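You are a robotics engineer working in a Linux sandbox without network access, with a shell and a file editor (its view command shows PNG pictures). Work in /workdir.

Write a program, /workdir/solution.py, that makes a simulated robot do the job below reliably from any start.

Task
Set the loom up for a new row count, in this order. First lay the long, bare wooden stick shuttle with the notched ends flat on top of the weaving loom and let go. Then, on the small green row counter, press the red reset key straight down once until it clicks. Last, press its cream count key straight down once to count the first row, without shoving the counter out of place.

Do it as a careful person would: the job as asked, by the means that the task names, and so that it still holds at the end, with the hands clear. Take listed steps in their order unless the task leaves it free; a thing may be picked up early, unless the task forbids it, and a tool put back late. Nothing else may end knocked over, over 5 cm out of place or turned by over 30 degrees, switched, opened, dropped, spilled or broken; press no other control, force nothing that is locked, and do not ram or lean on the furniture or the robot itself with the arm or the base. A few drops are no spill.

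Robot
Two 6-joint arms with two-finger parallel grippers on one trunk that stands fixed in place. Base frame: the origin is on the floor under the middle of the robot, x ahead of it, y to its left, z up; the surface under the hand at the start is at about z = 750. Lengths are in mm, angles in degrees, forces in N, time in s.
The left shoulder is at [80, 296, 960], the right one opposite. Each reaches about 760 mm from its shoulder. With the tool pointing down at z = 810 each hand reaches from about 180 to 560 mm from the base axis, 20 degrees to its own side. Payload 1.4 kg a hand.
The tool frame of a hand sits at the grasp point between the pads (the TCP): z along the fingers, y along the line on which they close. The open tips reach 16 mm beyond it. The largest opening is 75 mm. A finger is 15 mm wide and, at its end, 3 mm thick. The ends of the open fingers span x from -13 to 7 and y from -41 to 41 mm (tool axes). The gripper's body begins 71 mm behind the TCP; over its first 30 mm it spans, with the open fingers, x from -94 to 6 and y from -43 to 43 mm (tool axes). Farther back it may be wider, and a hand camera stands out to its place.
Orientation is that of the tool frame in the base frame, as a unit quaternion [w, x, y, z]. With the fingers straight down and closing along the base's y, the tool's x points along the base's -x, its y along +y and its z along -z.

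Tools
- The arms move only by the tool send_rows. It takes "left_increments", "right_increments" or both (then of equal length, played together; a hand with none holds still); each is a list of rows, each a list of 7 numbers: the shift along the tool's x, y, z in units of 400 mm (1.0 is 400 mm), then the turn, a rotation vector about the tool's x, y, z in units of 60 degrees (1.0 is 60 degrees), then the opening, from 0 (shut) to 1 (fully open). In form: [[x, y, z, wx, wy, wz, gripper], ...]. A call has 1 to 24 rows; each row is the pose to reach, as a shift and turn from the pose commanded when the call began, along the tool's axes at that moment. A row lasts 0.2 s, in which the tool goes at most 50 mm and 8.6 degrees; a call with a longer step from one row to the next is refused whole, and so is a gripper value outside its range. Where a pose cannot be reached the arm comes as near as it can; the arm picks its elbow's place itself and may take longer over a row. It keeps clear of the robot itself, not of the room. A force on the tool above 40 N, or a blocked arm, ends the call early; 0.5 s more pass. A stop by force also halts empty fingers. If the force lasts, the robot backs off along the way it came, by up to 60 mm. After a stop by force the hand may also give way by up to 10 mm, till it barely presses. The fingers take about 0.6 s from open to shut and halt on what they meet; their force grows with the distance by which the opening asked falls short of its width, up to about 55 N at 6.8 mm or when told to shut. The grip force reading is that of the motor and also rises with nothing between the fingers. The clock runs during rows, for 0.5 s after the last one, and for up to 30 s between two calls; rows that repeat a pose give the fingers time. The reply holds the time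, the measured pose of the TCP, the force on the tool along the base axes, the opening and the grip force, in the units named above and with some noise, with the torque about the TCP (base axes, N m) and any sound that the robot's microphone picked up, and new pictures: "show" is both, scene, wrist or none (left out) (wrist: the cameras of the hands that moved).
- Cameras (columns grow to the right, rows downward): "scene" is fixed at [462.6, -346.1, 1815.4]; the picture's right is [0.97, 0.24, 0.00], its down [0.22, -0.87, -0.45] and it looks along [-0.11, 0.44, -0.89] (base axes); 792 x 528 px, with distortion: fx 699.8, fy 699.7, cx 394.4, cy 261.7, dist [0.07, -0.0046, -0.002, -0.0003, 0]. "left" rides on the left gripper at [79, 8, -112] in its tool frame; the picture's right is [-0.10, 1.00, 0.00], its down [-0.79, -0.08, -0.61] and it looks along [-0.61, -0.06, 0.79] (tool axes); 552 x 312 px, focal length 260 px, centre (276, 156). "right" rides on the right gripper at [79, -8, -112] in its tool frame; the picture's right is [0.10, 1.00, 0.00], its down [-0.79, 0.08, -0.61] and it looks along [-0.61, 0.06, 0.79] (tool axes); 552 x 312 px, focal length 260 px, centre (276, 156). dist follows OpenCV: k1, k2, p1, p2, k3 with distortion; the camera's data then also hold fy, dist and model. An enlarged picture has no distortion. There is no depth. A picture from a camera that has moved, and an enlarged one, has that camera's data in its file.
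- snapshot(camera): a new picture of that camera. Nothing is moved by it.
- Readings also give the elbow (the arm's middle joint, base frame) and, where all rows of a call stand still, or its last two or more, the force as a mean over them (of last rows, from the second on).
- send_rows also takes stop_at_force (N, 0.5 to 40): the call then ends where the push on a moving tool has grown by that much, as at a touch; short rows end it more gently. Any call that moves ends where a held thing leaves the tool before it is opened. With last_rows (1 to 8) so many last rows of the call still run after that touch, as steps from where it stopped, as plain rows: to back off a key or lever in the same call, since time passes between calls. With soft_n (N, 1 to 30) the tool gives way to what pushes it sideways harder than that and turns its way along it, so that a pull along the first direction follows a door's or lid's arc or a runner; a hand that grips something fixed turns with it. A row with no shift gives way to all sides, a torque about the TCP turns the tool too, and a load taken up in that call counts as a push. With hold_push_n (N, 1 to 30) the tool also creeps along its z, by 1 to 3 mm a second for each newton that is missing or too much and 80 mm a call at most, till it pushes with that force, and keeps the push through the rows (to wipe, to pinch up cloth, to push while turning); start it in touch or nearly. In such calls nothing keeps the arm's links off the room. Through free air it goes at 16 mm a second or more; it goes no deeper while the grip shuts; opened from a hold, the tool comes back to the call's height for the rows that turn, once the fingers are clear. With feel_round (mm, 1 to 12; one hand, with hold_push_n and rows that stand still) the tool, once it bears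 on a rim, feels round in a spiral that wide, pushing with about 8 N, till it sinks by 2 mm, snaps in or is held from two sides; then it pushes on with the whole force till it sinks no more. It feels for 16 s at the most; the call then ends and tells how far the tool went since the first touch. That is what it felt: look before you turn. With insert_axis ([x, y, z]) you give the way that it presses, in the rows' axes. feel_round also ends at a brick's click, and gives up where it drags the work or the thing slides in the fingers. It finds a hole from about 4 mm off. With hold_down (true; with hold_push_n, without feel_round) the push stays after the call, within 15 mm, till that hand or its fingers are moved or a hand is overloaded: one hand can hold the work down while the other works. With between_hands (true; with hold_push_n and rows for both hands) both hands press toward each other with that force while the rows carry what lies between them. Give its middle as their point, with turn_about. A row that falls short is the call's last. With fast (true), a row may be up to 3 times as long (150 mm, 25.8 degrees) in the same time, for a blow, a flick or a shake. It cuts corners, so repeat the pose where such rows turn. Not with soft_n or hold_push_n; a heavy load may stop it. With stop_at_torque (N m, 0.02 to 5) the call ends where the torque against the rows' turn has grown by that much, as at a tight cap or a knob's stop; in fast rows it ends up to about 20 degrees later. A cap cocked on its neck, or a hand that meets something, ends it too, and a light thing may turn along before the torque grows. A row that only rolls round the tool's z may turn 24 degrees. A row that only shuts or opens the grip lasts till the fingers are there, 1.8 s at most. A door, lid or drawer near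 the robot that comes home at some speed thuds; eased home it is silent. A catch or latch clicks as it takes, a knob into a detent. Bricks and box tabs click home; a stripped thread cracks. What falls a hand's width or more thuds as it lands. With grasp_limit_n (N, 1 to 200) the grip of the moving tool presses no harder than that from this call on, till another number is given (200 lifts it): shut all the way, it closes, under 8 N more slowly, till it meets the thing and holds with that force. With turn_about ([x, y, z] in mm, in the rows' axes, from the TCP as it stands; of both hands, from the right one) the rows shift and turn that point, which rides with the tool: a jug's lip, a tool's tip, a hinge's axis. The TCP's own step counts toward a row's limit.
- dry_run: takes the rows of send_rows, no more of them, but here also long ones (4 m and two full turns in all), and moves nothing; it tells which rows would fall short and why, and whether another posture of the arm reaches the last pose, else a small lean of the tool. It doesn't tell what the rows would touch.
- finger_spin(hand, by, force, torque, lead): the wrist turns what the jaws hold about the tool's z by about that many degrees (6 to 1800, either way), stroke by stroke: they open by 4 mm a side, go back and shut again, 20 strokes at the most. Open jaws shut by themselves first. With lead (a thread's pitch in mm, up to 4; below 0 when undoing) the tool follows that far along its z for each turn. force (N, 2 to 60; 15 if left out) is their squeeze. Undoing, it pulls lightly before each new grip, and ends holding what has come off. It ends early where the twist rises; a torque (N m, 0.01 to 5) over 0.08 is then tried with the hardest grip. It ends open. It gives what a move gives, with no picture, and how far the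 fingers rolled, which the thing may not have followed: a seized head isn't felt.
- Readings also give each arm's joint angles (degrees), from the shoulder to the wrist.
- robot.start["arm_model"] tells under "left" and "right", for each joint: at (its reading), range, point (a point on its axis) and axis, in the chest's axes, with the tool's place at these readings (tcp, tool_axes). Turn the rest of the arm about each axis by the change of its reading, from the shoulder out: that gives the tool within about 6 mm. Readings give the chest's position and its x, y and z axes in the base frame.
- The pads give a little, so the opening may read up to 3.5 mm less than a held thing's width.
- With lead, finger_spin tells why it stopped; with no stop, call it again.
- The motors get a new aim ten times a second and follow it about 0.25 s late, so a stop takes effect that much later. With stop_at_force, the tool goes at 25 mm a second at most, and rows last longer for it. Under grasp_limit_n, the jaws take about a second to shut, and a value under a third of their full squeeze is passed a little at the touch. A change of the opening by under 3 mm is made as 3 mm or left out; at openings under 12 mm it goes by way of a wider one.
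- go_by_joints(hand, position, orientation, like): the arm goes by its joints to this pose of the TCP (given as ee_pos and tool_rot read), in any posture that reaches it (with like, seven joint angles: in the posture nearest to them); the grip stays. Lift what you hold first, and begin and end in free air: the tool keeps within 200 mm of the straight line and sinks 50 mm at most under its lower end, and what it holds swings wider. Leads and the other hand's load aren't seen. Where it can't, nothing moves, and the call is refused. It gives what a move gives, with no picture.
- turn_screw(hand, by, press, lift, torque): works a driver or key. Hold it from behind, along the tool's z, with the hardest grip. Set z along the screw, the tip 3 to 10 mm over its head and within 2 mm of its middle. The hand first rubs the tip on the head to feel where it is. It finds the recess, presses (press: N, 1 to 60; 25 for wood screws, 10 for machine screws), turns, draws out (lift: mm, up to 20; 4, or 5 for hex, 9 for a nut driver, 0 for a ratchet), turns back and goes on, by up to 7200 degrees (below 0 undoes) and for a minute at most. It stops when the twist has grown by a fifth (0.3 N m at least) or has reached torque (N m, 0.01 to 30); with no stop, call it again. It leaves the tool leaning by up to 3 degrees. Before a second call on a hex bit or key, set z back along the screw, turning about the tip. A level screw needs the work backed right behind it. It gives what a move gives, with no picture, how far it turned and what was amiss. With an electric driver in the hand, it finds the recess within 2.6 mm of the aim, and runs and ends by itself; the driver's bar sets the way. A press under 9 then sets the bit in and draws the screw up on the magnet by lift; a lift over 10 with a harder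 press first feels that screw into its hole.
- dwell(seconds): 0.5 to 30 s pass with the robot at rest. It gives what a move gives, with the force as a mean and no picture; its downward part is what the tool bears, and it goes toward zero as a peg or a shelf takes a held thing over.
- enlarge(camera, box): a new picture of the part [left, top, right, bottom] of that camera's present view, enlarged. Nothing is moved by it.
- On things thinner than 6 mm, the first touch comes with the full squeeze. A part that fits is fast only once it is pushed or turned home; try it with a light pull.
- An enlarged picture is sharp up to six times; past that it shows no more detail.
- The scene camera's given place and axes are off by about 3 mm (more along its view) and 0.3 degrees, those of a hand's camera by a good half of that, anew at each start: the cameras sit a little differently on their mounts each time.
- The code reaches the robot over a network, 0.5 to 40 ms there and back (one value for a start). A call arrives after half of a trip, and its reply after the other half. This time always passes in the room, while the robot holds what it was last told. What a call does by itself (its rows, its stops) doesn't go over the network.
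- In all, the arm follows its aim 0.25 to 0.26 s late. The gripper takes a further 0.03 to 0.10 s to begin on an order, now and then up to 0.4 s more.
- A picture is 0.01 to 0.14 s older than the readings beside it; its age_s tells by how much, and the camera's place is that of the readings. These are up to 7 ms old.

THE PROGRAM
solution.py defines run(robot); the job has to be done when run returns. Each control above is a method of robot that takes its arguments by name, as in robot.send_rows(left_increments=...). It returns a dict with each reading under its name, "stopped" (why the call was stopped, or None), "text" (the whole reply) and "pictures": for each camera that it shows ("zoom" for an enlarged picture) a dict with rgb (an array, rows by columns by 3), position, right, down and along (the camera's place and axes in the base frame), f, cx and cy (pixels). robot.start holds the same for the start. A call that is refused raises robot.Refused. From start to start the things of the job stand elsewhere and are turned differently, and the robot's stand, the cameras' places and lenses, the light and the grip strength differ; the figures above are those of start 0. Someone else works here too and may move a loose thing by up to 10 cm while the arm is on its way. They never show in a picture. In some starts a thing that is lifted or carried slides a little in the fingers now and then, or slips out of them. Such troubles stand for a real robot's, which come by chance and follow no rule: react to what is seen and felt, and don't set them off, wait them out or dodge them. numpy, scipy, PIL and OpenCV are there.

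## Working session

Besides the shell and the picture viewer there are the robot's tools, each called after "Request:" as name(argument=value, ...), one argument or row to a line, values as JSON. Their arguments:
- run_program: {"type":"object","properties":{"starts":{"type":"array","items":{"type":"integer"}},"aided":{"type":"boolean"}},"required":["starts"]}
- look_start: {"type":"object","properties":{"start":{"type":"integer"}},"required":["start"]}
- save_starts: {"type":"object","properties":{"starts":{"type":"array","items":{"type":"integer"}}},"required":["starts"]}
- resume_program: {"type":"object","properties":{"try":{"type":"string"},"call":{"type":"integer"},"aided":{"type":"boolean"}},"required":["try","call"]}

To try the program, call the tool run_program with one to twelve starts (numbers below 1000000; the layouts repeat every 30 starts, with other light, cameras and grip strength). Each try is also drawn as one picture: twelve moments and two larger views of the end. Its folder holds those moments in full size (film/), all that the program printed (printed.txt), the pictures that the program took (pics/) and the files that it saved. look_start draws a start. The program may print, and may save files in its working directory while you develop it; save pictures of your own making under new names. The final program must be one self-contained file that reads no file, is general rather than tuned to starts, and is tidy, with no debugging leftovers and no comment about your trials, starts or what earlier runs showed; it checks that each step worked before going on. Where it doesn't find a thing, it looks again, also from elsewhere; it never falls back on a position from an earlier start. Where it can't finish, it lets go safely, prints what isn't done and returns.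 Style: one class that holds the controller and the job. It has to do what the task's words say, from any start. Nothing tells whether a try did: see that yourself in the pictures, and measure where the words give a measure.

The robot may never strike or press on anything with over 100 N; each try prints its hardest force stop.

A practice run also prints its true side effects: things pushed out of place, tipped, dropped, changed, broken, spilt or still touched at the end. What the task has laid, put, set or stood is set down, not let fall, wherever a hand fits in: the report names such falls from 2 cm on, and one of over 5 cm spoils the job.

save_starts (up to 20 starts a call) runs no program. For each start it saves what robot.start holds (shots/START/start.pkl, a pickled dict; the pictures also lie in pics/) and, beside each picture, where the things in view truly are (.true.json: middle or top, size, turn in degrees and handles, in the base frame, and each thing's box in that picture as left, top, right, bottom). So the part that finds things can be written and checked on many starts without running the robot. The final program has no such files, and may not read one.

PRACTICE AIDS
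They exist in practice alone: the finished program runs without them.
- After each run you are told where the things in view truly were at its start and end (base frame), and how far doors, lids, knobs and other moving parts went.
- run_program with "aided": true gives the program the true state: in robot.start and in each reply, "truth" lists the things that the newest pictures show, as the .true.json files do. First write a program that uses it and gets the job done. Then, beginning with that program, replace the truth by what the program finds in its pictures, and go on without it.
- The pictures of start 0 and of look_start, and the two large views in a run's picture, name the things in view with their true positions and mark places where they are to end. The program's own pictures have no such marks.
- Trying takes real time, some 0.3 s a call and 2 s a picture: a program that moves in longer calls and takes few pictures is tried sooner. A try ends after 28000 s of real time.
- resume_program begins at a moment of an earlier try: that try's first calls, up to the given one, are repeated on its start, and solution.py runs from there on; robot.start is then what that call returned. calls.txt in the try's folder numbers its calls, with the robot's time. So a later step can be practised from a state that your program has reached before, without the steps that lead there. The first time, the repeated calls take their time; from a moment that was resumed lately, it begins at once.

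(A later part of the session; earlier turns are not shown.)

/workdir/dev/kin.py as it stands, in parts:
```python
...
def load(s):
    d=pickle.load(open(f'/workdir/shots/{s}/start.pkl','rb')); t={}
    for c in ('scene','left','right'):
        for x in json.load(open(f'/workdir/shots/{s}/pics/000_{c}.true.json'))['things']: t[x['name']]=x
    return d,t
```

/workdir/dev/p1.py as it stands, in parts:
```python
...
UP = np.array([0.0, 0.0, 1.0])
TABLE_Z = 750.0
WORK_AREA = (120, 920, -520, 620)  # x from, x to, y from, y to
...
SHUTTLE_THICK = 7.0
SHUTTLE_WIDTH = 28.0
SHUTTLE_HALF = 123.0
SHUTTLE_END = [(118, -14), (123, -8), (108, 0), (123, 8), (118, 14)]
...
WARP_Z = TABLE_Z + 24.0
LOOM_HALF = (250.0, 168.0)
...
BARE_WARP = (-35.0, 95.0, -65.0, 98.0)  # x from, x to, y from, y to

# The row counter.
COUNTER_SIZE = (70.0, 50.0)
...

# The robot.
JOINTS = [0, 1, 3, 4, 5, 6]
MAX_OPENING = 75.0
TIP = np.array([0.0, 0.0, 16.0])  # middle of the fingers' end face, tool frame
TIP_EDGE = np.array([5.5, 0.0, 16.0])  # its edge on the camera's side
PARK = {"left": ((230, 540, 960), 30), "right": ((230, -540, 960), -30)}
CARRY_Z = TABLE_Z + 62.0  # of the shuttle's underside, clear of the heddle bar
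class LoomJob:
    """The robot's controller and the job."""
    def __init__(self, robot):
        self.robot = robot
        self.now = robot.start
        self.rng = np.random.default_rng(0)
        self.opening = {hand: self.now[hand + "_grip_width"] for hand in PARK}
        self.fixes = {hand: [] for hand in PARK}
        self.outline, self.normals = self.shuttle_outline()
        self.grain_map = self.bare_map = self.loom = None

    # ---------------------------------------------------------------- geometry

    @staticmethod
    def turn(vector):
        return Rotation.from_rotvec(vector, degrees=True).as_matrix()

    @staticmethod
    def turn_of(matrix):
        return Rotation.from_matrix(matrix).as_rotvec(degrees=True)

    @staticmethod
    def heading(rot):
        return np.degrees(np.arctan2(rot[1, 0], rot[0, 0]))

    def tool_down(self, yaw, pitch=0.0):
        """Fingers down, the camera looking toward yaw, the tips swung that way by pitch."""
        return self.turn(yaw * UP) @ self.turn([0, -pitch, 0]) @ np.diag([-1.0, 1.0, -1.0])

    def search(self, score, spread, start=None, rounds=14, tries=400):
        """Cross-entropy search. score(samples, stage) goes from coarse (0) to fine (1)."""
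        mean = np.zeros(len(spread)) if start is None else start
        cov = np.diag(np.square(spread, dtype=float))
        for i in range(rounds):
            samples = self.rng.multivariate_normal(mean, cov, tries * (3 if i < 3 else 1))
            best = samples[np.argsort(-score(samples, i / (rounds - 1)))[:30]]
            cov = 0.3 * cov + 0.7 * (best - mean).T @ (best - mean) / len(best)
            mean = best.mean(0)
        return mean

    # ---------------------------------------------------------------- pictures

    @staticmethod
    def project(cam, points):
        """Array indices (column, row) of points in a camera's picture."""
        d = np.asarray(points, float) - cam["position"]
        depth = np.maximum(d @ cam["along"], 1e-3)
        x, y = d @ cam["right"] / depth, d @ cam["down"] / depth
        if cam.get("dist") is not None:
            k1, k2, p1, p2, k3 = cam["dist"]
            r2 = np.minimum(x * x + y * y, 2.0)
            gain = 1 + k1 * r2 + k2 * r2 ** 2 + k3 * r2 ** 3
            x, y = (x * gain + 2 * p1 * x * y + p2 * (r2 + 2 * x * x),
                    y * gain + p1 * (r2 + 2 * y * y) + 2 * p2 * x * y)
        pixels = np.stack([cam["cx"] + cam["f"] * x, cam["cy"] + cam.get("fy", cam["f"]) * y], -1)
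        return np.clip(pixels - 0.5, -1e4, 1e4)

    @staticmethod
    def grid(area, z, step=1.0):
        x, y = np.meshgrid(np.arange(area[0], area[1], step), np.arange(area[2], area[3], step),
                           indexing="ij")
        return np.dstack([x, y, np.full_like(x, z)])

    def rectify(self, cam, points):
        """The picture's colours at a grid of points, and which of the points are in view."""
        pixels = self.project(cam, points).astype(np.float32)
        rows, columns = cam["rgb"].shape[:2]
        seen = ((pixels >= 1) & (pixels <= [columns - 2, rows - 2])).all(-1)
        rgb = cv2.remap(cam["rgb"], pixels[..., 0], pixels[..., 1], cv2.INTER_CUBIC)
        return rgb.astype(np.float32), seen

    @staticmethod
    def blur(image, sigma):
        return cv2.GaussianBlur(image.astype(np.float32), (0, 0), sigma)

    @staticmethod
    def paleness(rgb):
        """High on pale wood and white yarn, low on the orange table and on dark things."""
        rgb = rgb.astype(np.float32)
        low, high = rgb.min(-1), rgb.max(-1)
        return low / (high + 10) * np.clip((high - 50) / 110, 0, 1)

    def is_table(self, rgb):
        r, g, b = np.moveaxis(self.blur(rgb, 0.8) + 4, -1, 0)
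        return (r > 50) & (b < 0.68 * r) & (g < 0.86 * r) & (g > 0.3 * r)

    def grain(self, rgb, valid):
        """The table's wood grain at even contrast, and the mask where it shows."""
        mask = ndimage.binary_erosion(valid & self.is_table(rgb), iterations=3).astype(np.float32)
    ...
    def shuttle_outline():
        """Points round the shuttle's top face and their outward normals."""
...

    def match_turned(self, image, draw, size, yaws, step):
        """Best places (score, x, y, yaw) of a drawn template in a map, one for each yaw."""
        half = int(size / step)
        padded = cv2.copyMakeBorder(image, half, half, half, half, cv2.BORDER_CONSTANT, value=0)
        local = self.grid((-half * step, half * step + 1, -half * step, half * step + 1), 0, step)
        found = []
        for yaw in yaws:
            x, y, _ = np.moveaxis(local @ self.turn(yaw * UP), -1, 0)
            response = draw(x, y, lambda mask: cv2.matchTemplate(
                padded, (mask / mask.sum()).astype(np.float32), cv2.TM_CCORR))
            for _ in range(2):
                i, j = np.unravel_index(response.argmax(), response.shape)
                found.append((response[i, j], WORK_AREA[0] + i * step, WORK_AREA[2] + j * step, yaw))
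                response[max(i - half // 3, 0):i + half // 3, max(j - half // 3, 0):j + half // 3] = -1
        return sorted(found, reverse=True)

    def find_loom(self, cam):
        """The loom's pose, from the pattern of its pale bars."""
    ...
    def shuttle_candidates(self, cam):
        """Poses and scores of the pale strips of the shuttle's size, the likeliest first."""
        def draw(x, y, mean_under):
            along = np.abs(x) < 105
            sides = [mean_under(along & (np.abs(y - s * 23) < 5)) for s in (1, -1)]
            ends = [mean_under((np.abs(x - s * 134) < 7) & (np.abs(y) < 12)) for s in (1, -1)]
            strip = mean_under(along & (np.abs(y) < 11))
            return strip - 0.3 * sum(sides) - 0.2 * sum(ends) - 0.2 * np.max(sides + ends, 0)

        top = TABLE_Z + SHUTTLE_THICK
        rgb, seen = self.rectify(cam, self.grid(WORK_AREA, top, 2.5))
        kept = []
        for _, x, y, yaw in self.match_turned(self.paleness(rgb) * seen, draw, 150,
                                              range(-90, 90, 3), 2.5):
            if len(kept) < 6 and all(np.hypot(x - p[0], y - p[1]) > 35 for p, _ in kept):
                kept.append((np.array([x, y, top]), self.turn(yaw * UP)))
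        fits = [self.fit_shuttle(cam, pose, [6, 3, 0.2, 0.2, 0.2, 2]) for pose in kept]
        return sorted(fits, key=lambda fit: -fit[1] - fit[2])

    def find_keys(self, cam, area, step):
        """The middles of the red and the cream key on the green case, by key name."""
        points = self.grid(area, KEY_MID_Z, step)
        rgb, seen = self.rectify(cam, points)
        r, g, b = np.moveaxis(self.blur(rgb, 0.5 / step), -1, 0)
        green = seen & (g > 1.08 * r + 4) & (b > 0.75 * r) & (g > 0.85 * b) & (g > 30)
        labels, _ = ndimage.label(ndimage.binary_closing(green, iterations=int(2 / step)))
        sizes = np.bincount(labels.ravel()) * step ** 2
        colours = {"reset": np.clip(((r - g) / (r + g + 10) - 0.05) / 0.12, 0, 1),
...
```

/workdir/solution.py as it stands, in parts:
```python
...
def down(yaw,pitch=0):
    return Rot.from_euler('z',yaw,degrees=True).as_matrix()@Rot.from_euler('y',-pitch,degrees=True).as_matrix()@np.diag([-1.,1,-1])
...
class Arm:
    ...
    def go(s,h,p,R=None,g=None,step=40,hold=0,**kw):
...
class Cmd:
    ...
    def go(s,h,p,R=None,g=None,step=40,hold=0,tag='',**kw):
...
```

View /workdir/dev/v.png

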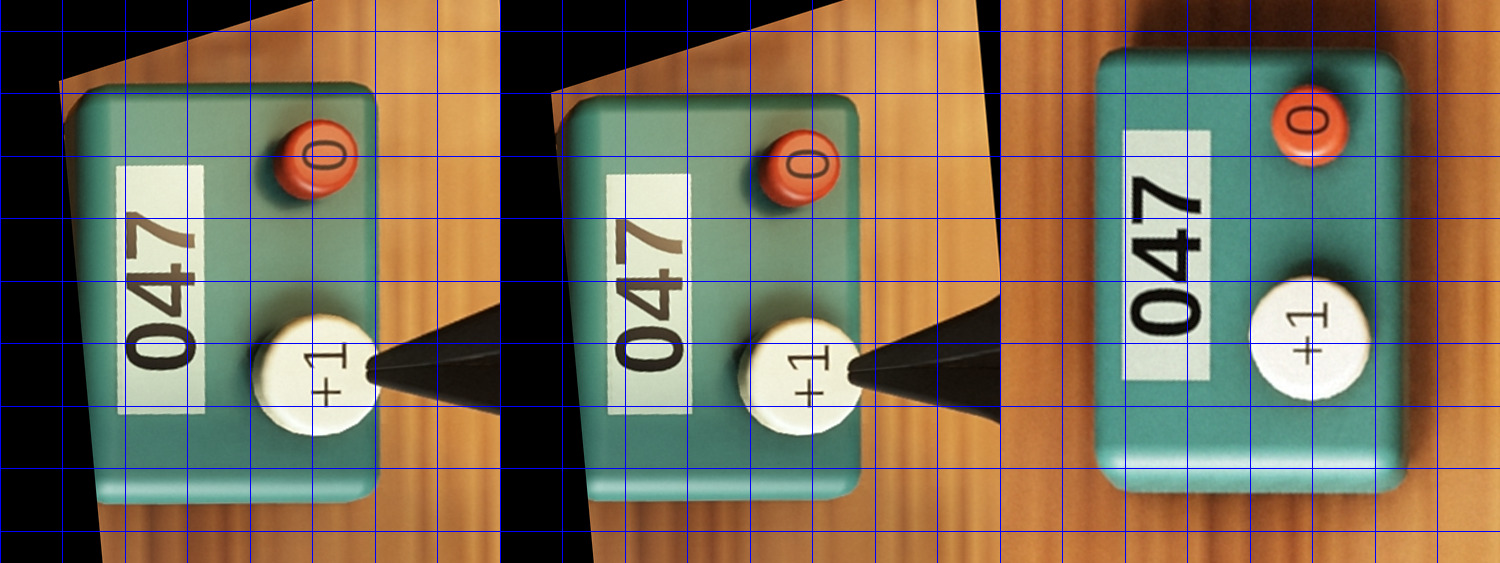

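```bash
cd /workdir/dev; python3 - <<'E'
s=open('p1.py').read()
a=s.index('# The row counter.'); b=s.index('# The robot.')
s=s[:a]+'''# The row counter, about the middle of its top face. Keys are (x, y, radius).
COUNTER_Z = TABLE_Z + 17.0
KEYS = {"reset": (11.0, 20.0, 6.0), "count": (11.0, -14.0, 9.5)}
KEY_HEIGHT = 5.5
DISPLAY = (-20.0, -6.0, -20.0, 20.0)  # x from, x to, y from, y to

'''+s[b:]
s=s.replace("        self.outline, self.normals = self.shuttle_outline()\n","")
a=s.index('    @staticmethod\n    def shuttle_outline'); b=s.index('    def match_turned')
s=s[:a]+'''    @staticmethod
    def polygon(corners, counts):
        """Points along an anticlockwise polygon's sides and their outward normals."""
        corners = np.array([(x, y, 0.0) for x, y in corners])
        points, normals = [], []
        for a, b, count in zip(corners, np.roll(corners, -1, 0), counts):
            points += [a + (i + 0.5) / count * (b - a) for i in range(count)]
            normals += [np.cross(b - a, UP) / np.linalg.norm(b - a)] * count
        return np.array(points), np.array(normals)

    def fit_outline(self, cam, light, outline, pose, spread, reaches, pivot=(0, 0, 0)):
        """Fit an outline that is lighter inside than outside to a picture, starting from pose.

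        spread says how far it may shift along its own axes and turn about them at pivot. Gives the
        pose and which of the outline's points lie on an edge.
        """
        spread = np.array(spread, float)

        def poses(samples):
            turns = self.turn(samples[:, 3:])
            return pose[0] + (samples[:, :3] + pivot - turns @ pivot) @ pose[1].T, pose[1] @ turns

        def edges(samples, reach):
            middles, rots = poses(samples)
            sides = []
            for offset in (-reach, reach):
                points = (outline[0] + offset * outline[1]) @ rots.transpose(0, 2, 1)
                pixels = self.project(cam, points + middles[:, None])
                sides.append(ndimage.map_coordinates(light, [pixels[..., 1], pixels[..., 0]],
                                                     order=1, cval=np.nan))
            return np.clip(np.nan_to_num(sides[0] - sides[1]), -0.1, 0.4) * (sides[0] > 0.42)

        def score(samples, stage):
            reach = np.interp(stage, [0, 0.6], reaches)
            return edges(samples, reach).mean(1) - 0.0015 * np.square(samples / spread).sum(1)

        best = self.search(score, spread, rounds=18)[None]
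        middles, rots = poses(best)
        return (middles[0], rots[0]), edges(best, 1.7 * reaches[1])[0] > 0.08

    def fit_shuttle(self, cam, pose, spread, pivot=(0, 0, 0)):
        """The shuttle's pose near a guess, and how much of its sides and of its ends shows."""
        outline = self.polygon([(x * s, y * s) for s in (1, -1) for x, y in SHUTTLE_END],
                               [2, 4, 4, 2, 30] * 2)
        pale = self.blur(self.paleness(cam["rgb"]), 0.7)
        pose, shows = self.fit_outline(cam, pale, outline, pose, spread, (6.0, 1.5), pivot)
        at_end = np.abs(outline[1][:, 0]) > 0.1
        return pose, shows[~at_end].mean(), shows[at_end].mean()

    def fit_counter(self, cam, pose, spread):
        """The counter's pose near a guess, from its keys and display; None if they don't show."""
        x0, x1, y0, y1 = DISPLAY
        parts = [self.polygon([(x0, y0), (x1, y0), (x1, y1), (x0, y1)], [4, 10, 4, 10])]
        angles = np.radians(np.arange(0, 360, 12))
        normals = np.stack([np.cos(angles), np.sin(angles), 0 * angles], 1)
        for x, y, radius in KEYS.values():
            away = normals @ (pose[1].T @ (pose[0] - cam["position"]) + [x, y, 0]) > 0
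            heights = np.where(away, KEY_HEIGHT - 1, 0.5)
            parts.append(([x, y, 0] + radius * normals + heights[:, None] * UP, normals))
        outline = [np.vstack(column) for column in zip(*parts)]
        red = self.blur(cam["rgb"][..., 0], 0.8)
        column, row = self.project(cam, pose[0] + pose[1] @ [*KEYS["count"][:2], 0])
        white = ndimage.map_coordinates(ndimage.maximum_filter(red, 41), [[row], [column]], order=0)
        pose, shows = self.fit_outline(cam, red / max(white[0], 60), outline, pose, spread, (3.0, 0.7))
        shares = [part.mean() for part in np.split(shows, [len(parts[0][0]), -len(angles)])]
        return pose if min(shares) > 0.5 and np.mean(shares) > 0.7 else None

'''+s[b:]
s=s.replace('''            strip = mean_under(along & (np.abs(y) < 11))
            return strip - 0.3 * sum(sides) - 0.2 * sum(ends) - 0.2 * np.max(sides + ends, 0)
''','''            strip = np.min([mean_under((np.abs(x - s) < 35) & (np.abs(y) < 10))
                            for s in (-70, 0, 70)], 0)
            return np.minimum(strip - np.max(sides + ends, 0), 0.3) + 0.2 * (
                strip - np.mean(sides + ends, 0))
''').replace("len(kept) < 6","len(kept) < 8")
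a=s.index('    def find_keys')
s=s[:a]+'''    def find_counter(self, cam, area):
        """The counter's pose: a red disc in a green ring, with the cream key and display by it."""
        points = self.grid(area, COUNTER_Z + 3)
        rgb, seen = self.rectify(cam, points)
        r, g, _ = np.moveaxis(self.blur(rgb, 0.7), -1, 0)
        redness = (r - g) / (r + g + 10) * seen
        distance = np.hypot(*np.mgrid[-12:13, -12:13])
        disc, ring = distance < 5, (distance > 8) & (distance < 12)
        response = (cv2.filter2D(np.clip(redness / 0.2, 0, 1), -1, disc / disc.sum())
                    * cv2.filter2D(np.clip(-redness / 0.06, 0, 1), -1, ring / ring.sum()))
        face = self.grid((-22, 22, -32, 32), 0, 2.0).reshape(-1, 3)
        x, y, radius = KEYS["count"]
        light = np.hypot(face[:, 0] - x, face[:, 1] - y) < radius
        light |= (face[:, 0] > DISPLAY[0]) & (face[:, 0] < DISPLAY[1]) & (abs(face[:, 1]) < DISPLAY[3])
        reset = np.array([*KEYS["reset"][:2], 0])
        rots = self.turn(np.arange(0, 360, 4)[:, None] * UP)
        whiteness = rgb.min(-1)
        for _ in range(3):
            i, j = np.unravel_index(response.argmax(), response.shape)
            if response[i, j] < 0.15:
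                break
            response[max(i - 12, 0):i + 12, max(j - 12, 0):j + 12] = 0
            cells = ((face - reset) @ rots.transpose(0, 2, 1))[..., :2] + [i, j]
            values = ndimage.map_coordinates(whiteness, np.moveaxis(cells, -1, 0), order=1)
            rot = rots[np.argmax(values[:, light].mean(1) - values[:, ~light].mean(1))]
            pose = self.fit_counter(cam, (points[i, j] - 3 * UP - rot @ reset, rot),
                                    [2, 2, 0.3, 0.2, 0.2, 4])
            if pose is not None:
                return pose
        return None
'''
open('p1.py','w').write(s)
E
cat > t1.py <<'E'
from kin import *
from p1 import *
import time,sys
class Rb: pass
for s in map(int,sys.argv[1:]):
    d,t=load(s); rb=Rb(); rb.start=d; j=LoomJob(rb); cam=d['pictures']['scene']
    L=j.find_loom(cam); C=j.shuttle_candidates(cam); K=j.find_counter(cam,WORK_AREA)
    sh=t['long stick shuttle']; ck=np.array(t['row counter count key']['centre'])
    e=(C[0][0][0]-sh['centre'])[:2]; el=(L[0]-t['weaving loom']['centre'])[:2]-e
    ek=None if K is None else (K[0]-ck+[11,-14,0])[:2]-e
    if K is None or abs(ek).max()>3 or abs(j.heading(K[1]))>2 or abs(el).max()>7 or C[0][1]+C[0][2]<1.9 or C[1][1]+C[1][2]>1.45:
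        print(s,el.round(),[(round(float(c[1]),2),round(float(c[2]),2)) for c in C[:2]],ek,K and j.heading(K[1]))
E
export OMP_NUM_THREADS=1; (python3 t1.py $(seq 0 29) > a.txt &  python3 t1.py $(seq 30 59) > b.txt; wait); cat a.txt b.txt
```

```text
7 [ 4. -2.] [(0.97, 1.0), (1.0, 0.33)] [2.30385969 0.98452233] -2.1334502566578784
8 [ 1. -1.] [(1.0, 1.0), (0.87, 0.38)] [ 0.0494545  -2.06891805] -2.6393450212973852
15 [ 0. -1.] [(0.87, 1.0), (0.87, 0.29)] [ 0.56026031 -1.00324177] -1.6056446567468798
16 [ 0. -3.] [(1.0, 1.0), (0.38, 0.46)] None None
21 [2. 0.] [(0.93, 0.75), (0.85, 0.29)] None None
24 [ 3. -1.] [(1.0, 1.0), (0.87, 0.29)] None None
25 [5. 3.] [(1.0, 1.0), (0.97, 0.29)] [-0.89869957 -0.27974563] -2.0063571283030943
29 [ 2. -0.] [(1.0, 1.0), (0.87, 0.33)] None None
35 [2. 1.] [(1.0, 1.0), (0.87, 0.29)] None None
44 [ 1. -2.] [(1.0, 1.0), (0.95, 0.38)] [ 0.35190442 -1.04813941] -2.315194617835659
45 [ 3. -0.] [(1.0, 1.0), (0.77, 0.33)] None None
49 [ 1. -1.] [(1.0, 1.0), (0.77, 0.38)] None None
52 [2. 2.] [(1.0, 1.0), (0.87, 0.21)] None None
53 [ 3. -2.] [(1.0, 1.0), (0.87, 0.33)] None None
```

```bash
cd /workdir/dev; python3 - <<'E'
s=open('p1.py').read()
s=s.replace('''        spread = np.array(spread, float)

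        def poses''','''        spread = np.array(spread, float)
        fine = max(reaches[1], 0.8 * np.linalg.norm(pose[0] - cam["position"]) / cam["f"])

        def poses''').replace("np.interp(stage, [0, 0.6], reaches)","np.interp(stage, [0, 0.6], [reaches[0], fine])").replace("1.7 * reaches[1]","1.7 * fine")
s=s.replace('''        r, g, b = np.moveaxis(self.blur(rgb, 0.8) + 4, -1, 0)
        return (r > 50) & (b < 0.68 * r) & (g < 0.86 * r) & (g > 0.3 * r)
''','''        """Where a rectified picture shows bare table, also under a sheen."""
        r, g, b = np.moveaxis(self.blur(rgb, 0.8) + 4, -1, 0)
        usual = cv2.medianBlur(np.uint8(np.clip(b / r, 0, 1) * 255), 75) / 255
        return (r > 50) & (b / r < np.clip(usual + 0.17, 0.55, 0.8)) & (0.3 * r < g) & (g < 0.88 * r)
''')
s=s.replace('''        kept = []
        for _, x''','''        kept = []
        for _, x''')
open('p1.py','w').write(s)
E
cat > p2.py <<'E'

    # ---------------------------------------------------------------- kinematics

    def forward(self, hand, joints):
        """The TCP's pose at these joint angles and its Jacobian (mm and degrees per degree)."""
        model = self.robot.start["arm_model"][hand]
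        rot = np.array(self.robot.start["chest axes"]).T
        shift = np.array(self.robot.start["chest position"])
        axes, points = [], []
        for angle, i in zip(joints, JOINTS):
            axis, point = np.array(model["axis"][i]), np.array(model["point"][i])
            axes.append(rot @ axis)
            points.append(rot @ point + shift)
            rot = rot @ cv2.Rodrigues(axis * np.radians(angle - model["at"][i]))[0]
            shift = points[-1] - rot @ point
        pos, axes = rot @ model["tcp"] + shift, np.array(axes)
        jacobian = np.vstack([np.radians(np.cross(axes, pos - np.array(points))).T, axes.T])
        return (pos, rot @ np.array(model["tool_axes"]).T), jacobian

    def inverse(self, hand, pose, margin=3.0):
        """Joint angles that reach a pose at least margin from their ends, or None."""
        limits = np.array(self.robot.start["arm_model"][hand]["range"])[JOINTS]
        joints = np.array([0.0, 40.0, 80.0, 50.0, 90.0, 0.0])
        weights = np.array([1, 1, 1, 3, 3, 3.0])
        for _ in range(30):
            (pos, rot), jacobian = self.forward(hand, joints)
            miss = weights * np.r_[pose[0] - pos, self.turn_of(pose[1] @ rot.T)]
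            if np.linalg.norm(miss) < 0.3:
                return joints
            jacobian = jacobian * weights[:, None]
            step = np.linalg.solve(jacobian.T @ jacobian + 0.01 * np.eye(6), jacobian.T @ miss)
            step *= min(1, 25 / np.abs(step).max())
            joints = np.clip(joints + step, limits[:, 0] + margin, limits[:, 1] - margin)
        return None

    def joints(self, hand):
        return np.array(self.now[hand + "_joint angles"])[JOINTS]

    def read_pose(self, hand):
        w, x, y, z = self.now[hand + "_tool_rot"]
        return np.array(self.now[hand + "_ee_pos"]), Rotation.from_quat([x, y, z, w]).as_matrix()

    # ---------------------------------------------------------------- where a hand truly is

    def error_basis(self, hand, joints):
        """How joint offsets, the scene camera's error and flex at the wrist shift and turn a hand."""
        (pos, rot), jacobian = self.forward(hand, joints)
        lever = np.radians(np.cross(np.eye(3), pos - self.robot.start["pictures"]["scene"]["position"]))
        zero = np.zeros((3, 3))
        others = np.block([[np.eye(3), lever.T, zero], [zero, np.eye(3), rot]])
        return np.hstack([jacobian, others]) * ([1.2] * 6 + [5] * 3 + [0.3] * 3 + [1.5] * 3)

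    def error_at(self, hand, joints):
        """The shift and turn from a read to a true pose, from the fixes in postures like this."""
        rows, values = [np.eye(15)], [np.zeros(15)]
        for at, error in self.fixes[hand]:
            weights = np.array([1, 0.6, 1, 4, 4, 4]) / np.hypot(1, np.linalg.norm(at - joints) / 30)
            rows.append(self.error_basis(hand, at) * weights[:, None])
            values.append(error * weights)
        causes = np.linalg.lstsq(np.vstack(rows), np.concatenate(values), rcond=None)[0]
        return self.error_basis(hand, joints) @ causes

    def true_pose(self, hand):
        pos, rot = self.read_pose(hand)
        error = self.error_at(hand, self.joints(hand))
        return pos + error[:3], self.turn(error[3:]) @ rot

    def as_read(self, hand, pose):
        """What the motors will read when the hand is truly at pose."""
        joints = self.inverse(hand, pose, 0)
        error = self.error_at(hand, self.joints(hand) if joints is None else joints)
        return pose[0] - error[:3], self.turn(-error[3:]) @ pose[1]

    def corrected(self, hand, cam, error=None):
        """A picture from this hand's camera with the camera's true place."""
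        if error is None:
            error = self.error_at(hand, self.joints(hand))
        tcp, rot = self.read_pose(hand)[0], self.turn(error[3:])
        return {**cam, "position": rot @ (cam["position"] - tcp) + tcp + error[:3],
                **{axis: rot @ cam[axis] for axis in ("right", "down", "along")}}

    def match_grain(self, hand, cam, error, spread, reach):
        """Refine a hand's error so that the grain it sees lies on the map's. Gives it and its fit."""
        view = self.corrected(hand, cam, error)
        points = self.grid(WORK_AREA, TABLE_Z)
        near = np.square(points - view["position"]).sum(-1) < (
            2.8 * view["f"] * (view["position"][2] - TABLE_Z))
        if not near.any():
            return error, 0.0
        window = ndimage.find_objects(np.uint8(near))[0]
        points, (known, known_mask) = points[window], (layer[window] for layer in self.grain_map)
        rgb, seen = self.rectify(view, points)
        grain, mask = self.grain(rgb, seen & near[window])
        scores, middles, half = [], [], 16
        edge = half + reach
        for i, j in itertools.product(*(range(edge, n - edge, 22) for n in mask.shape)):
            patch = np.s_[i - half:i + half + 1, j - half:j + half + 1]
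            if mask[patch].mean() > 0.5 and known_mask[patch].mean() > 0.4:
                scores.append(cv2.matchTemplate(known[i - edge:i + edge + 1, j - edge:j + edge + 1],
                                                grain[patch], cv2.TM_CCORR) / grain[patch].size)
                middles.append(points[i, j])
        if len(scores) < 25:
            return error, 0.0
        scores, middles = np.array(scores), np.array(middles)
        widened = {width: ndimage.maximum_filter(scores, (1, width, width)) for width in (1, 3, 5, 7)}
        tcp = self.read_pose(hand)[0]
        rays = (middles - view["position"]) @ self.turn(error[3:])

        def score(samples, stage):
            rots = self.turn(samples[:, 3:])
            origins = rots @ (cam["position"] - tcp) + tcp + samples[:, :3]
            ways = rays @ rots.transpose(0, 2, 1)
            lengths = (TABLE_Z - origins[:, 2:]) / ways[..., 2]
            shifts = origins[:, None] + ways * lengths[..., None] - middles + reach
            width = 1 + 2 * int(np.clip(reach / 6 - 8 * stage, 0, 3))
            index = np.broadcast_to(np.arange(len(middles)), lengths.shape)
            return ndimage.map_coordinates(widened[width], [index, shifts[..., 0], shifts[..., 1]],
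                                           order=1).mean(1)

        best = self.search(score, spread, error, rounds=12 + reach // 2, tries=300 + 8 * reach)
        return best, score(best[None], 1)[0]

    def take_fix(self, hand, cam):
        """Learn from a picture of the table where the hand truly is. Tells whether that worked."""
        stages = [(24, 1.0), (10, 0.3), (5, 0.1)]
        for first in (1, 0) if self.fixes[hand] else (0, 0):
            error, fit = self.error_at(hand, self.joints(hand)), 0.0
            for reach, scale in stages[first:]:
                spread = scale * np.array([9, 9, 6, 3.5, 3.5, 3.5])
                error, fit = self.match_grain(hand, cam, error, spread, reach)
            if fit > 0.33:
                self.fixes[hand].append((self.joints(hand), error))
                return True
        return False

    # ---------------------------------------------------------------- moving

    def send(self, hand, poses, **options):
        """Play poses, as the motors read them, as steps from where the hand is."""
        pos, rot = self.read_pose(hand)
        rows = [[*(rot.T @ (p - pos) / 400), *(self.turn_of(rot.T @ r) / 60),
                 self.opening[hand] / MAX_OPENING] for p, r in poses]
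        self.now = self.robot.send_rows(**{hand + "_increments": np.array(rows).tolist()}, **options)
        return self.now

    def between(self, start, end, count):
        turn = self.turn_of(end[1] @ start[1].T)
        return [(start[0] + t * (end[0] - start[0]), self.turn(t * turn) @ start[1])
                for t in np.arange(1, count + 1) / count]

    def line(self, hand, pose, speed=30.0):
        """Go straight to a true pose, by at most speed a row."""
        start, end = self.read_pose(hand), self.as_read(hand, pose)
        count = max(np.linalg.norm(end[0] - start[0]) / speed,
                    np.linalg.norm(self.turn_of(end[1] @ start[1].T)) / min(speed / 5, 8))
        return self.send(hand, self.between(start, end, int(np.clip(np.ceil(count), 1, 24))))

    def travel(self, hand, pose):
        """Swing through free air to a true pose by the joints, never below the lower end."""
        goal = self.inverse(hand, self.as_read(hand, pose), 0.5)
        if goal is None:
            goal = self.inverse(hand, pose, 0)
        if goal is None:
            raise RuntimeError(f"the {hand} hand can't reach {np.round(pose[0])}")
        for _ in range(4):
            start, (pos, rot) = self.joints(hand), self.read_pose(hand)
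            path = [self.forward(hand, start + t * (goal - start))[0] for t in np.linspace(0, 1, 161)]
            floor = min(path[0][0][2], path[-1][0][2])
            path = [(np.r_[p[:2], max(p[2], floor)], r) for p, r in path]
            rows = []
            for here, after in zip(path, path[1:] + path[-1:]):
                if (after is here or np.linalg.norm(after[0] - pos) > 42
                        or np.linalg.norm(self.turn_of(after[1] @ rot.T)) > 7.5):
                    pos, rot = here
                    rows.append(here)
            self.send(hand, rows[:24])
            if np.linalg.norm(self.read_pose(hand)[0] - path[-1][0]) < 14:
                return
        raise RuntimeError(f"the {hand} arm was held up on its way")

    def set_opening(self, hand, opening):
        self.opening[hand] = opening
        self.send(hand, [self.read_pose(hand)] * 4)

    def rise(self, hand, height, speed=25.0):
        """Go up till the TCP is at this height, drawing back where the arm's reach asks for it."""
        pos, rot = self.true_pose(hand)
        inward = np.r_[(self.now[hand + "_elbow"] - pos)[:2], 0]
        for back in range(0, 200, 10):
            goal = (np.r_[pos[:2], height] + back * inward / np.linalg.norm(inward), rot)
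            if self.inverse(hand, goal, 1) is not None:
                break
        for _ in range(3):
            if self.true_pose(hand)[0][2] < height - 5:
                self.line(hand, goal, speed)

    def park(self, hand):
        pos, yaw = PARK[hand]
        if np.linalg.norm(self.read_pose(hand)[0] - pos) > 40:
            self.rise(hand, TABLE_Z + 115)
            self.travel(hand, (np.array(pos, float), self.tool_down(yaw)))

    def nudge(self, hand, pose, down, gain=0.7):
        """Sink by down and make up a share of what is amiss sideways and in turn. Gives the sinking."""
        (pos, rot), (true_pos, true_rot) = self.read_pose(hand), self.true_pose(hand)
        shift = np.r_[gain * (pose[0] - true_pos)[:2], -down]
        turn = gain * self.turn_of(pose[1] @ true_rot.T)
        count = int(max(np.linalg.norm(shift) / 8, np.linalg.norm(turn) / 2)) + 1
        self.send(hand, self.between((pos, rot), (pos + shift, self.turn(turn) @ rot), min(count, 24)))
        return pos[2] - self.read_pose(hand)[0][2]

    def push(self, hand):
        return self.now[hand + "_wrist_force"][2]

    def hover(self, hand, pose, height, within):
        """Come down to height over a true pose and centre on it. Tells whether that worked.

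        Sinking in short steps keeps the joints' friction on one side, so the hand runs true.
        """
        for _ in range(18):
            miss = self.true_pose(hand)[0] - pose[0]
            gap = miss[2] - height
            if gap < 2 and np.hypot(*miss[:2]) < within:
                return True
            self.nudge(hand, pose, np.clip(0.6 * gap, 0 if gap < 2 else 2.5, 25))
            if self.now["stopped"] or self.push(hand) > 11:
                return False
        return np.hypot(*miss[:2]) < 2 * within

    def touch_down(self, hand, pose):
        """Sink till the hand bears lightly on something. Gives its height over pose, None if lost."""
        behind = 0.0
        for _ in range(24):
            gap = self.true_pose(hand)[0][2] - pose[0][2]
            if gap < -5 or behind > (4 if gap < 3 else 10):
                break
            step = np.clip(0.5 * gap, 2.5, 6)
            behind = max(0.0, behind + 0.85 * step - self.nudge(hand, pose, step, 0.5 * (gap > 3)))
            if self.now["stopped"]:
                break
        return self.true_pose(hand)[0][2] - pose[0][2]

    # ---------------------------------------------------------------- looking

    def picture(self, camera):
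        return self.robot.snapshot(camera=camera)["pictures"][camera]

    def close_up(self, camera, cam, middle, radius):
        """An enlarged picture round a point, given an ordinary one from the same place."""
        rows, columns = cam["rgb"].shape[:2]
        size = 2 * radius * cam["f"] / np.linalg.norm(middle - cam["position"])
        half = np.array([columns, rows]) / 2 * np.clip(size / rows, 1 / 6, 0.9)
        centre = np.clip(self.project(cam, middle), half, [columns, rows] - half)
        box = [int(value) for value in (*(centre - half), *(centre + half))]
        return self.robot.enlarge(camera=camera, box=box)["pictures"]["zoom"]

    def survey(self):
        """The scene camera's picture with both arms out of the way."""
        for hand in PARK:
            self.park(hand)
        return self.picture("scene")

    def map_table(self, scene, middles):
        """Map the table's grain and its bare parts, in finer detail round the given points."""
        points = self.grid(WORK_AREA, TABLE_Z)
        rgb, seen = self.rectify(scene, points)
        for middle in middles:
            finer, covered = self.rectify(self.close_up("scene", scene, middle, 200), points)
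            both = covered & seen
            finer *= np.median(rgb[both], 0) / np.maximum(np.median(finer[both], 0), 1)
            rgb[covered] = finer[covered]
        self.grain_map = self.grain(rgb, seen)
        self.bare_map = self.is_table(rgb) & seen

    def on_loom(self, point, margin=0.0):
        local = self.loom[1].T @ (point - self.loom[0])
        return bool((np.abs(local[:2]) < np.add(LOOM_HALF, margin)).all())

    def lies_free(self, shuttle):
        """Whether no part of the shuttle is over the loom."""
        return not any(self.on_loom(shuttle[0] + x * shuttle[1][:, 0], -8)
                       for x in np.linspace(-SHUTTLE_HALF, SHUTTLE_HALF, 5))

    def find_shuttle(self, scene):
        """The shuttle's pose from the scene camera, or None."""
        for pose, sides, ends in self.shuttle_candidates(scene)[:3]:
            if sides + ends < 1.0:
                break
            spread = [4, 2, 0.2, 0.2, 0.2, 1.5]
            if not self.lies_free(pose):
                ray = pose[0] - scene["position"]
                lift = (WARP_Z - TABLE_Z) * (1 if self.on_loom(pose[0]) else 0.5)
                pose, spread = (pose[0] + ray * lift / ray[2], pose[1]), [5, 4, 3, 1, 3, 2]
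            pose, sides, ends = self.fit_shuttle(self.close_up("scene", scene, pose[0], 150), pose, spread)
            if sides > 0.6 and ends > 0.6:
                return pose
        return None

    # ---------------------------------------------------------------- planning the carry

    def grip_pose(self, shuttle, grip):
        """The TCP's pose for a grip (offset toward the shuttle's near end, pitch)."""
        offset, pitch = grip
        rot = shuttle[1] @ self.tool_down(0, pitch)
        return shuttle[0] + shuttle[1] @ [-offset, 0, -SHUTTLE_THICK] - rot @ TIP_EDGE, rot

    def can_work(self, hand, pose, heights):
        return all(self.inverse(hand, (pose[0] + height * UP, pose[1])) is not None for height in heights)

    def cluttered(self, shuttle, place, area):
        """The share of an area, in the axes of place, that is neither bare table nor shuttle."""
        points = self.grid(area, 0, 2.0).reshape(-1, 3) @ place[1].T + place[0]
        local = (points - shuttle[0]) @ shuttle[1]
        own = (np.abs(local[:, 0]) < SHUTTLE_HALF + 7) & (np.abs(local[:, 1]) < SHUTTLE_WIDTH / 2 + 5)
        cells = (points[:, :2] - [WORK_AREA[0], WORK_AREA[2]]).T
        return np.mean(~own & (ndimage.map_coordinates(np.uint8(self.bare_map), cells, order=0) == 0))

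    def places_on_loom(self):
        """Shuttle poses on the bare warp, those straight across it first."""
        x0, x1, y0, y1 = BARE_WARP
        pos, rot = self.loom
        for angle, x in ((90, 20), (90, -5), (72, 20), (72, 5), (56, 25)):
            for sign in (1, -1):
                middle = pos + rot @ [x, (y0 + y1) / 2 - 5, SHUTTLE_THICK]
                yield middle, rot @ self.turn(sign * angle * UP)

    def places_on_table(self, shuttle):
        """Free shuttle poses on the table, those nearest to the left arm first."""
        shoulder = np.array(self.robot.start["arm_model"]["left"]["point"][0])
        spots = self.grid((380, 580, -160, 120), TABLE_Z + SHUTTLE_THICK, 20).reshape(-1, 3)
        places = [(spot, self.turn(yaw * UP)) for yaw in (-15, 0, -30, 15) for spot in spots]
        places = [place for place in places if self.lies_free(place)
                  and self.cluttered(shuttle, place, (-140, 140, -34, 34)) < 0.004]
        return sorted(places, key=lambda place: np.linalg.norm((place[0] - shoulder)[:2]))[:30]

    def plan(self, shuttle, hand, places):
        """The best (shuttle pose, grip, place) with which a hand can take it to one of places."""
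        options = []
        for flip, offset, pitch in itertools.product((0, 180), (0, 20, 35, 50, 65, 80, 92),
                                                     (0, 10, 15, 20, 25, 30, 35)):
            pose = (shuttle[0], shuttle[1] @ self.turn(flip * UP))
            cost = offset / 30 + (pitch / 20) ** 2 + 2 * (pitch > 30)
            if self.lies_free(shuttle):
                cost += 100 * self.cluttered(shuttle, pose, (-offset - 12, -offset + 20, -32, 32))
            options.append((cost, pose, (offset, pitch)))
        for _, pose, grip in sorted(options, key=lambda option: option[0]):
            start = self.grip_pose(pose, grip)
            if not self.can_work(hand, start, (CARRY_Z + SHUTTLE_THICK - pose[0][2], 0)):
                continue
            for place in places:
                end = self.grip_pose(place, grip)
                lifted = [(p[0] + (CARRY_Z + SHUTTLE_THICK - s[0][2]) * UP, p[1])
                          for p, s in ((start, pose), (end, place))]
                if self.can_work(hand, end, (0,)) and all(
                        self.can_work(hand, step, (0,)) for step in self.between(*lifted, 5)[::-1]):
                    return pose, grip, place
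        return None

    # ---------------------------------------------------------------- the shuttle

    def holds(self, hand):
        return abs(self.now[hand + "_grip_width"] - SHUTTLE_WIDTH + 1.5) < 4.5

    def sight_shuttle(self, hand, shuttle, slack):
        """The shuttle's pose from the hand's camera, or None where it isn't as expected."""
        cam = self.picture(hand)
        fixed = self.take_fix(hand, cam)
        sure = [0.7, 0.3, 0.3] if self.lies_free(shuttle) and fixed else [5, 3, 3]
        spread = [slack, slack, *sure, 1.5 if fixed else 3]
        pose, sides, ends = self.fit_shuttle(self.corrected(hand, cam), shuttle, spread)
        if sides > 0.55 and ends > 0.3:
            if self.lies_free(pose):
                pose = (np.r_[pose[0][:2], TABLE_Z + SHUTTLE_THICK], self.turn(self.heading(pose[1]) * UP))
            return pose
        scene = self.close_up("scene", self.robot.start["pictures"]["scene"], shuttle[0], 150)
        pose, sides, ends = self.fit_shuttle(scene, shuttle, [2, 2, 0.2, 0.2, 0.2, 1])
        return pose if self.fixes[hand] and sides > 0.3 and ends > 0.4 else None

    def pick(self, hand, shuttle, grip):
        """Grip the shuttle by its edges. Gives its pose in the tool frame, or None."""
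        self.opening[hand] = SHUTTLE_WIDTH + 18
        pos, rot = self.grip_pose(shuttle, grip)
        view = pos - (SHUTTLE_HALF - 30 - grip[0]) * shuttle[1][:, 0]
        views = [(view + [0, 0, up] - back * shuttle[1][:, 0], rot)
                 for up, back in ((100, 0), (100, 30), (80, 30), (65, 30))] + [(pos + 60 * UP, rot)]
        self.travel(hand, next((v for v in views if self.can_work(hand, v, (0,))), views[-1]))
        shuttle = self.sight_shuttle(hand, shuttle, 6)
        if shuttle is None:
            return None
        pos, rot = self.grip_pose(shuttle, grip)
        self.line(hand, (pos + 55 * UP, rot))
        if not self.hover(hand, (pos, rot), 26, 3):
            return None
        shuttle = self.sight_shuttle(hand, shuttle, 3)
        if shuttle is None:
            return None
        pose = self.grip_pose(shuttle, grip)
        if not self.hover(hand, pose, 13, 2) or self.touch_down(hand, pose) > 4.5:
            return None
        self.set_opening(hand, 0)
        if not self.holds(hand):
            return None
        pos, rot = self.grip_pose((np.zeros(3), np.eye(3)), grip)
        return -rot.T @ pos, rot.T

    def sight_held(self, hand, held):
        """The shuttle's pose in the tool frame, as the hand's camera shows it now."""
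        cam = self.picture(hand)
        pos, rot = self.read_pose(hand)
        pivot = held[1].T @ (TIP - held[0])
        pose, sides, ends = self.fit_shuttle(cam, (pos + rot @ held[0], rot @ held[1]),
                                             [7, 1.5, 1.5, 2, 3, 1.5], pivot)
        if sides > 0.5:
            held = rot.T @ (pose[0] - pos), rot.T @ pose[1]
        return held, cam

    @staticmethod
    def tool_for(shuttle, held):
        """The TCP's pose that puts the held shuttle at a pose."""
        rot = shuttle[1] @ held[1].T
        return shuttle[0] - rot @ held[0], rot

    def carry(self, hand, held, place):
        """Lift the shuttle and carry it level to over place. Gives how it is held, None if lost."""
        pos, rot = self.true_pose(hand)
        self.rise(hand, pos[2] + CARRY_Z + SHUTTLE_THICK - (pos + rot @ held[0])[2], 15)
        if not self.holds(hand):
            return None
        held, _ = self.sight_held(hand, held)
        pos, rot = self.true_pose(hand)
        ends = [self.tool_for((np.r_[p[:2], CARRY_Z + SHUTTLE_THICK], self.turn(self.heading(r) * UP)), held)
                for p, r in ((pos + rot @ held[0], rot @ held[1]), place)]
        for pose in self.between(*ends, 3):
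            self.line(hand, pose, 22)
            if not self.holds(hand):
                return None
        held, cam = self.sight_held(hand, held)
        self.take_fix(hand, cam)
        return held

    def lay(self, hand, held, place):
        """Set the held shuttle down flat at place and let go. Tells whether it was set down."""
        pose = self.tool_for(place, held)
        self.hover(hand, pose, 14, 4)
        if not self.holds(hand):
            return False
        held, _ = self.sight_held(hand, held)
        pose = self.tool_for(place, held)
        self.hover(hand, pose, 9, 5)
        self.touch_down(hand, pose)
        held_to_the_end = self.holds(hand)
        self.let_go(hand)
        return held_to_the_end

    def let_go(self, hand):
        self.set_opening(hand, SHUTTLE_WIDTH + 22)
        self.rise(hand, self.true_pose(hand)[0][2] + 40, 12)

    def lies_on_warp(self, shuttle):
        x, y, _ = self.loom[1].T @ (shuttle[0] - self.loom[0])
        x0, x1, y0, y1 = BARE_WARP
        ends = x + SHUTTLE_HALF * (self.loom[1].T @ shuttle[1])[0, 0] * np.array([-1, 1])
        return x0 < x < x1 and y0 + 30 < y < y1 - 30 and ends.max() < x1 + 15

    def lay_shuttle(self):
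        """Bring the shuttle onto the loom's bare warp, starting over till it is seen lying there."""
        laid = False
        for _ in range(10):
            scene = self.survey()
            self.loom = self.find_loom(scene) or self.loom
            shuttle = self.find_shuttle(scene) if self.loom else None
            if shuttle is None:
                continue
            if laid and self.lies_on_warp(shuttle):
                return
            self.map_table(scene, [self.loom[0], shuttle[0]])
            hand, plan = "left", self.plan(shuttle, "left", list(self.places_on_loom()))
            direct = plan is not None
            if not direct:
                hand, plan = "right", self.plan(shuttle, "right", self.places_on_table(shuttle))
            if plan is None:
                raise RuntimeError("the shuttle is out of reach")
            shuttle, grip, place = plan
            held = self.pick(hand, shuttle, grip)
            held = held and self.carry(hand, held, place)
            laid = bool(held) and self.lay(hand, held, place) and direct
            if self.opening[hand] == 0:
                self.let_go(hand)
        raise RuntimeError("the shuttle isn't seen lying on the loom")

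    # ---------------------------------------------------------------- the counter

    def key_pose(self, counter, name, rot):
        """The TCP's pose with the shut fingers' end on a key."""
        return counter[0] + counter[1] @ [*KEYS[name][:2], KEY_HEIGHT] - rot @ TIP, rot

    def sight_counter(self, hand, counter, wide=False):
        """The counter's pose and a close-up of it from the hand's camera; the pose may be None."""
        cam = self.picture(hand)
        if wide:
            self.take_fix(hand, cam)
            x, y, _ = counter[0]
            counter = self.find_counter(self.corrected(hand, cam), (x - 130, x + 130, y - 130, y + 130))
            if counter is None:
                return None, None
        zoom = self.corrected(hand, self.close_up(hand, self.corrected(hand, cam), counter[0], 42))
        return self.fit_counter(zoom, counter, [2.5, 2.5, 2.5, 0.3, 0.3, 1.5]), zoom

    def press(self, hand, counter, name, rot):
        pose = self.key_pose(counter, name, rot)
        self.line(hand, (pose[0] + 50 * UP, rot))
        self.hover(hand, pose, 20, 2)
        counter, zoom = self.sight_counter(hand, counter)
        pose = self.key_pose(counter, name, rot)
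        self.hover(hand, pose, 6, 1.2)
        behind = 0.0
        while behind < 18:
            gap = self.true_pose(hand)[0][2] - pose[0][2]
            behind = max(0.0, behind + 2 - self.nudge(hand, pose, 2, 0.5 * (gap > 3)))
            if "click" in str(self.now.get("heard")) or gap < -6:
                break
        self.rise(hand, pose[0][2] + 35, 40)
        return self.sight_counter(hand, counter)[0]

    def work_counter(self):
        hand = "right"
        scene = self.survey()
        counter = self.find_counter(scene, WORK_AREA)
        self.map_table(scene, [counter[0]])
        rot = self.tool_down(35)
        self.opening[hand] = 0
        self.travel(hand, (self.key_pose(counter, "reset", rot)[0] + 95 * UP, rot))
        counter, _ = self.sight_counter(hand, counter, True)
        for name in KEYS:
            counter = self.press(hand, counter, name, rot)
        self.park(hand)

    def run(self):
        self.lay_shuttle()
        self.work_counter()


def run(robot):
    LoomJob(robot).run()
E
cat > dbg.py <<'E'


# ======== development wrapper ========
import pickle, time, traceback
def _fmt(v):
    if isinstance(v, dict): return 'cam' if 'rgb' in v else 'reply'
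    if isinstance(v, np.ndarray):
        if v.shape == (3, 3): return 'R' + str(Rotation.from_matrix(v).as_euler('ZYX', degrees=True).round(1).tolist())
        return str(v.round(1).tolist()) if v.size < 8 else 'arr'
    if isinstance(v, (tuple, list)): return '(' + ' '.join(_fmt(x) for x in v[:6]) + ')'
    if isinstance(v, float): return '%.2f' % v
    return str(v)
class _Proxy:
    def __init__(s, r, out): s.r = r; s.start = r.start; s.Refused = r.Refused; s.out = out; s.n = 0; s.log = [r.start]; s.job = None
    def __getattr__(s, name):
        f = getattr(s.r, name)
        def call(**kw):
            r = f(**kw); s.n += 1; s.log.append(r)
            if name == 'send_rows':
                h = 'left' if 'left_increments' in kw else 'right'
                extra = [l for l in r['text'].split('\n') if l.split(':')[0] not in s.start and 'allow' not in l]
                s.out.write(f"    #{s.n} t{r['time_s']} {h[0]} n{len(kw[h+'_increments'])} {r[h+'_ee_pos']} F{r[h+'_wrist_force']} w{r[h+'_grip_width']} {r['stopped'] or ''} {extra or ''}\n")
            else:
                tr = [(t['centre'], t.get('yaw'), t.get('tilt')) for t in r.get('truth') or [] if 'long stick' in t['name']]
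                s.out.write(f"    #{s.n} {name} {kw.get('camera')} {tr or ''}\n")
            return r
        return call
def run(robot):
    out = open('trace.txt', 'w'); p = _Proxy(robot, out); job = LoomJob(p); rec = []
    def wrap(name):
        f = getattr(job, name)
        def g(*a, **k):
            t = time.process_time(); r = f(*a, **k)
            out.write(f"{name} {_fmt([x for x in a if not isinstance(x, dict)][:3]) if name not in ('fit_shuttle','fit_counter','match_grain','plan') else ''} -> {_fmt(r)} [{time.process_time()-t:.1f}s]\n")
            if name in ('fit_shuttle', 'fit_counter'): rec.append((name, p.n, a, r))
            if name in ('take_fix',) and r: out.write('   fix ' + _fmt(job.fixes[a[0]][-1][1]) + '\n')
            return r
        setattr(job, name, g)
    for n in _TRACED:
        if hasattr(job, n): wrap(n)
    try: job.run()
    except Exception: traceback.print_exc(file=out); print(traceback.format_exc()[-300:])
    out.close(); pickle.dump(p.log, open('log.pkl', 'wb'))
    pickle.dump([x for x in rec if x[2][0]['rgb'].shape[1] < 700 or x[2][0].get('dist') is None], open('fits.pkl', 'wb'))
_TRACED = 'find_loom find_shuttle find_counter plan pick carry lay sight_shuttle sight_held sight_counter take_fix hover touch_down press read_display tip_shift lies_on_warp'.split()
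E
cat > mk.sh <<'E'
cd /workdir; cat dev/p1.py dev/p2.py > dev/job.py; cat dev/job.py dev/dbg.py > solution.py; python3 -m py_compile solution.py
E
sh mk.sh
```

```text
(no output)
```

Request:
run_program(
  starts=[7],
  aided=true,
)

```text
start 7: the program ran to its end; ended at 107 s after 91 calls; force stops 0; side effects: none; picture: runs/009_start7/film.png
truly, at the start (base frame, mm): long stick shuttle middle [509.0, -38.0, 753.0], turned -177.0 degrees; weaving loom middle [494.0, 244.0, 763.0], turned -14.0 degrees; row counter reset key middle [301.0, -60.0, 771.0], slid to -0.0 (shut 0.0, open 2.0); row counter count key middle [301.0, -94.0, 771.0], slid to -0.0 (shut 0.0, open 2.0); yellow weft yarn middle [330.0, 145.0, 768.0]; yellow weft yarn middle [327.0, 146.0, 768.0]; yellow weft yarn middle [353.0, 149.0, 766.0]; yellow weft yarn middle [352.0, 150.0, 766.0]; yellow weft yarn middle [341.0, 161.0, 759.0]; yellow weft yarn middle [338.0, 165.0, 758.0]; white weft yarn middle [383.0, 104.0, 757.0]; white weft yarn middle [385.0, 105.0, 757.0]; copper weaving needle middle [326.0, 55.0, 753.0], turned -87.0 degrees; copper weaving needle middle [413.0, 57.0, 752.0], turned 6.0 degrees; row counter middle [290.0, -80.0, 759.0], turned 90.0 degrees; small shuttle with yellow yarn middle [330.0, -250.0, 755.0], turned -178.0 degrees
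truly, at the end (base frame, mm): long stick shuttle middle [515.0, 235.0, 774.0], turned -104.0 degrees; weaving loom middle [494.0, 244.0, 763.0], turned -14.0 degrees; row counter reset key middle [300.0, -61.0, 771.0], slid to -0.0 (shut 0.0, open 2.0); row counter count key middle [300.0, -95.0, 771.0], slid to -0.0 (shut 0.0, open 2.0); thin cream skein middle [300.0, 587.0, 763.0]; kitchen scale middle [340.0, -560.0, 759.0], turned 90.0 degrees; speckled white skein middle [269.0, 651.0, 771.0]; small green yarn ball middle [351.0, 523.0, 764.0]; pale green skein middle [313.0, 660.0, 766.0]; white skein middle [403.0, 568.0, 769.0]; small red skein middle [360.0, 663.0, 758.0]; kitchen scale tare button middle [426.0, -505.0, 769.0], slid to -0.0 (shut 0.0, open 2.0); thick straw skein middle [367.0, 695.0, 777.0]; small shuttle with beige yarn middle [354.0, -354.0, 755.0], turned -170.0 degrees; grey and orange skein middle [351.0, 784.0, 767.0]; small shuttle with white yarn middle [342.0, -302.0, 755.0], turned -174.0 degrees
truly, parts that move: row counter reset key slides from 0 (shut) to 2 (open) mm: -0 at the start, -0 to 1.5 on the way, -0 at the end; row counter count key slides from 0 (shut) to 2 (open) mm: -0 at the start, -0 to 1.5 on the way, -0 at the end; kitchen scale tare button slides from 0 (shut) to 2 (open) mm: -0 at the start, -0 to -0 on the way, -0 at the end; warp beam wing nut turns from 0 (shut) to 180 (open) degrees: 0 at the start, 0 to 0 on the way, 0 at the end; cloth beam wing nut turns from 0 (shut) to 180 (open) degrees: 0 at the start, 0 to 0 on the way, 0 at the end
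```

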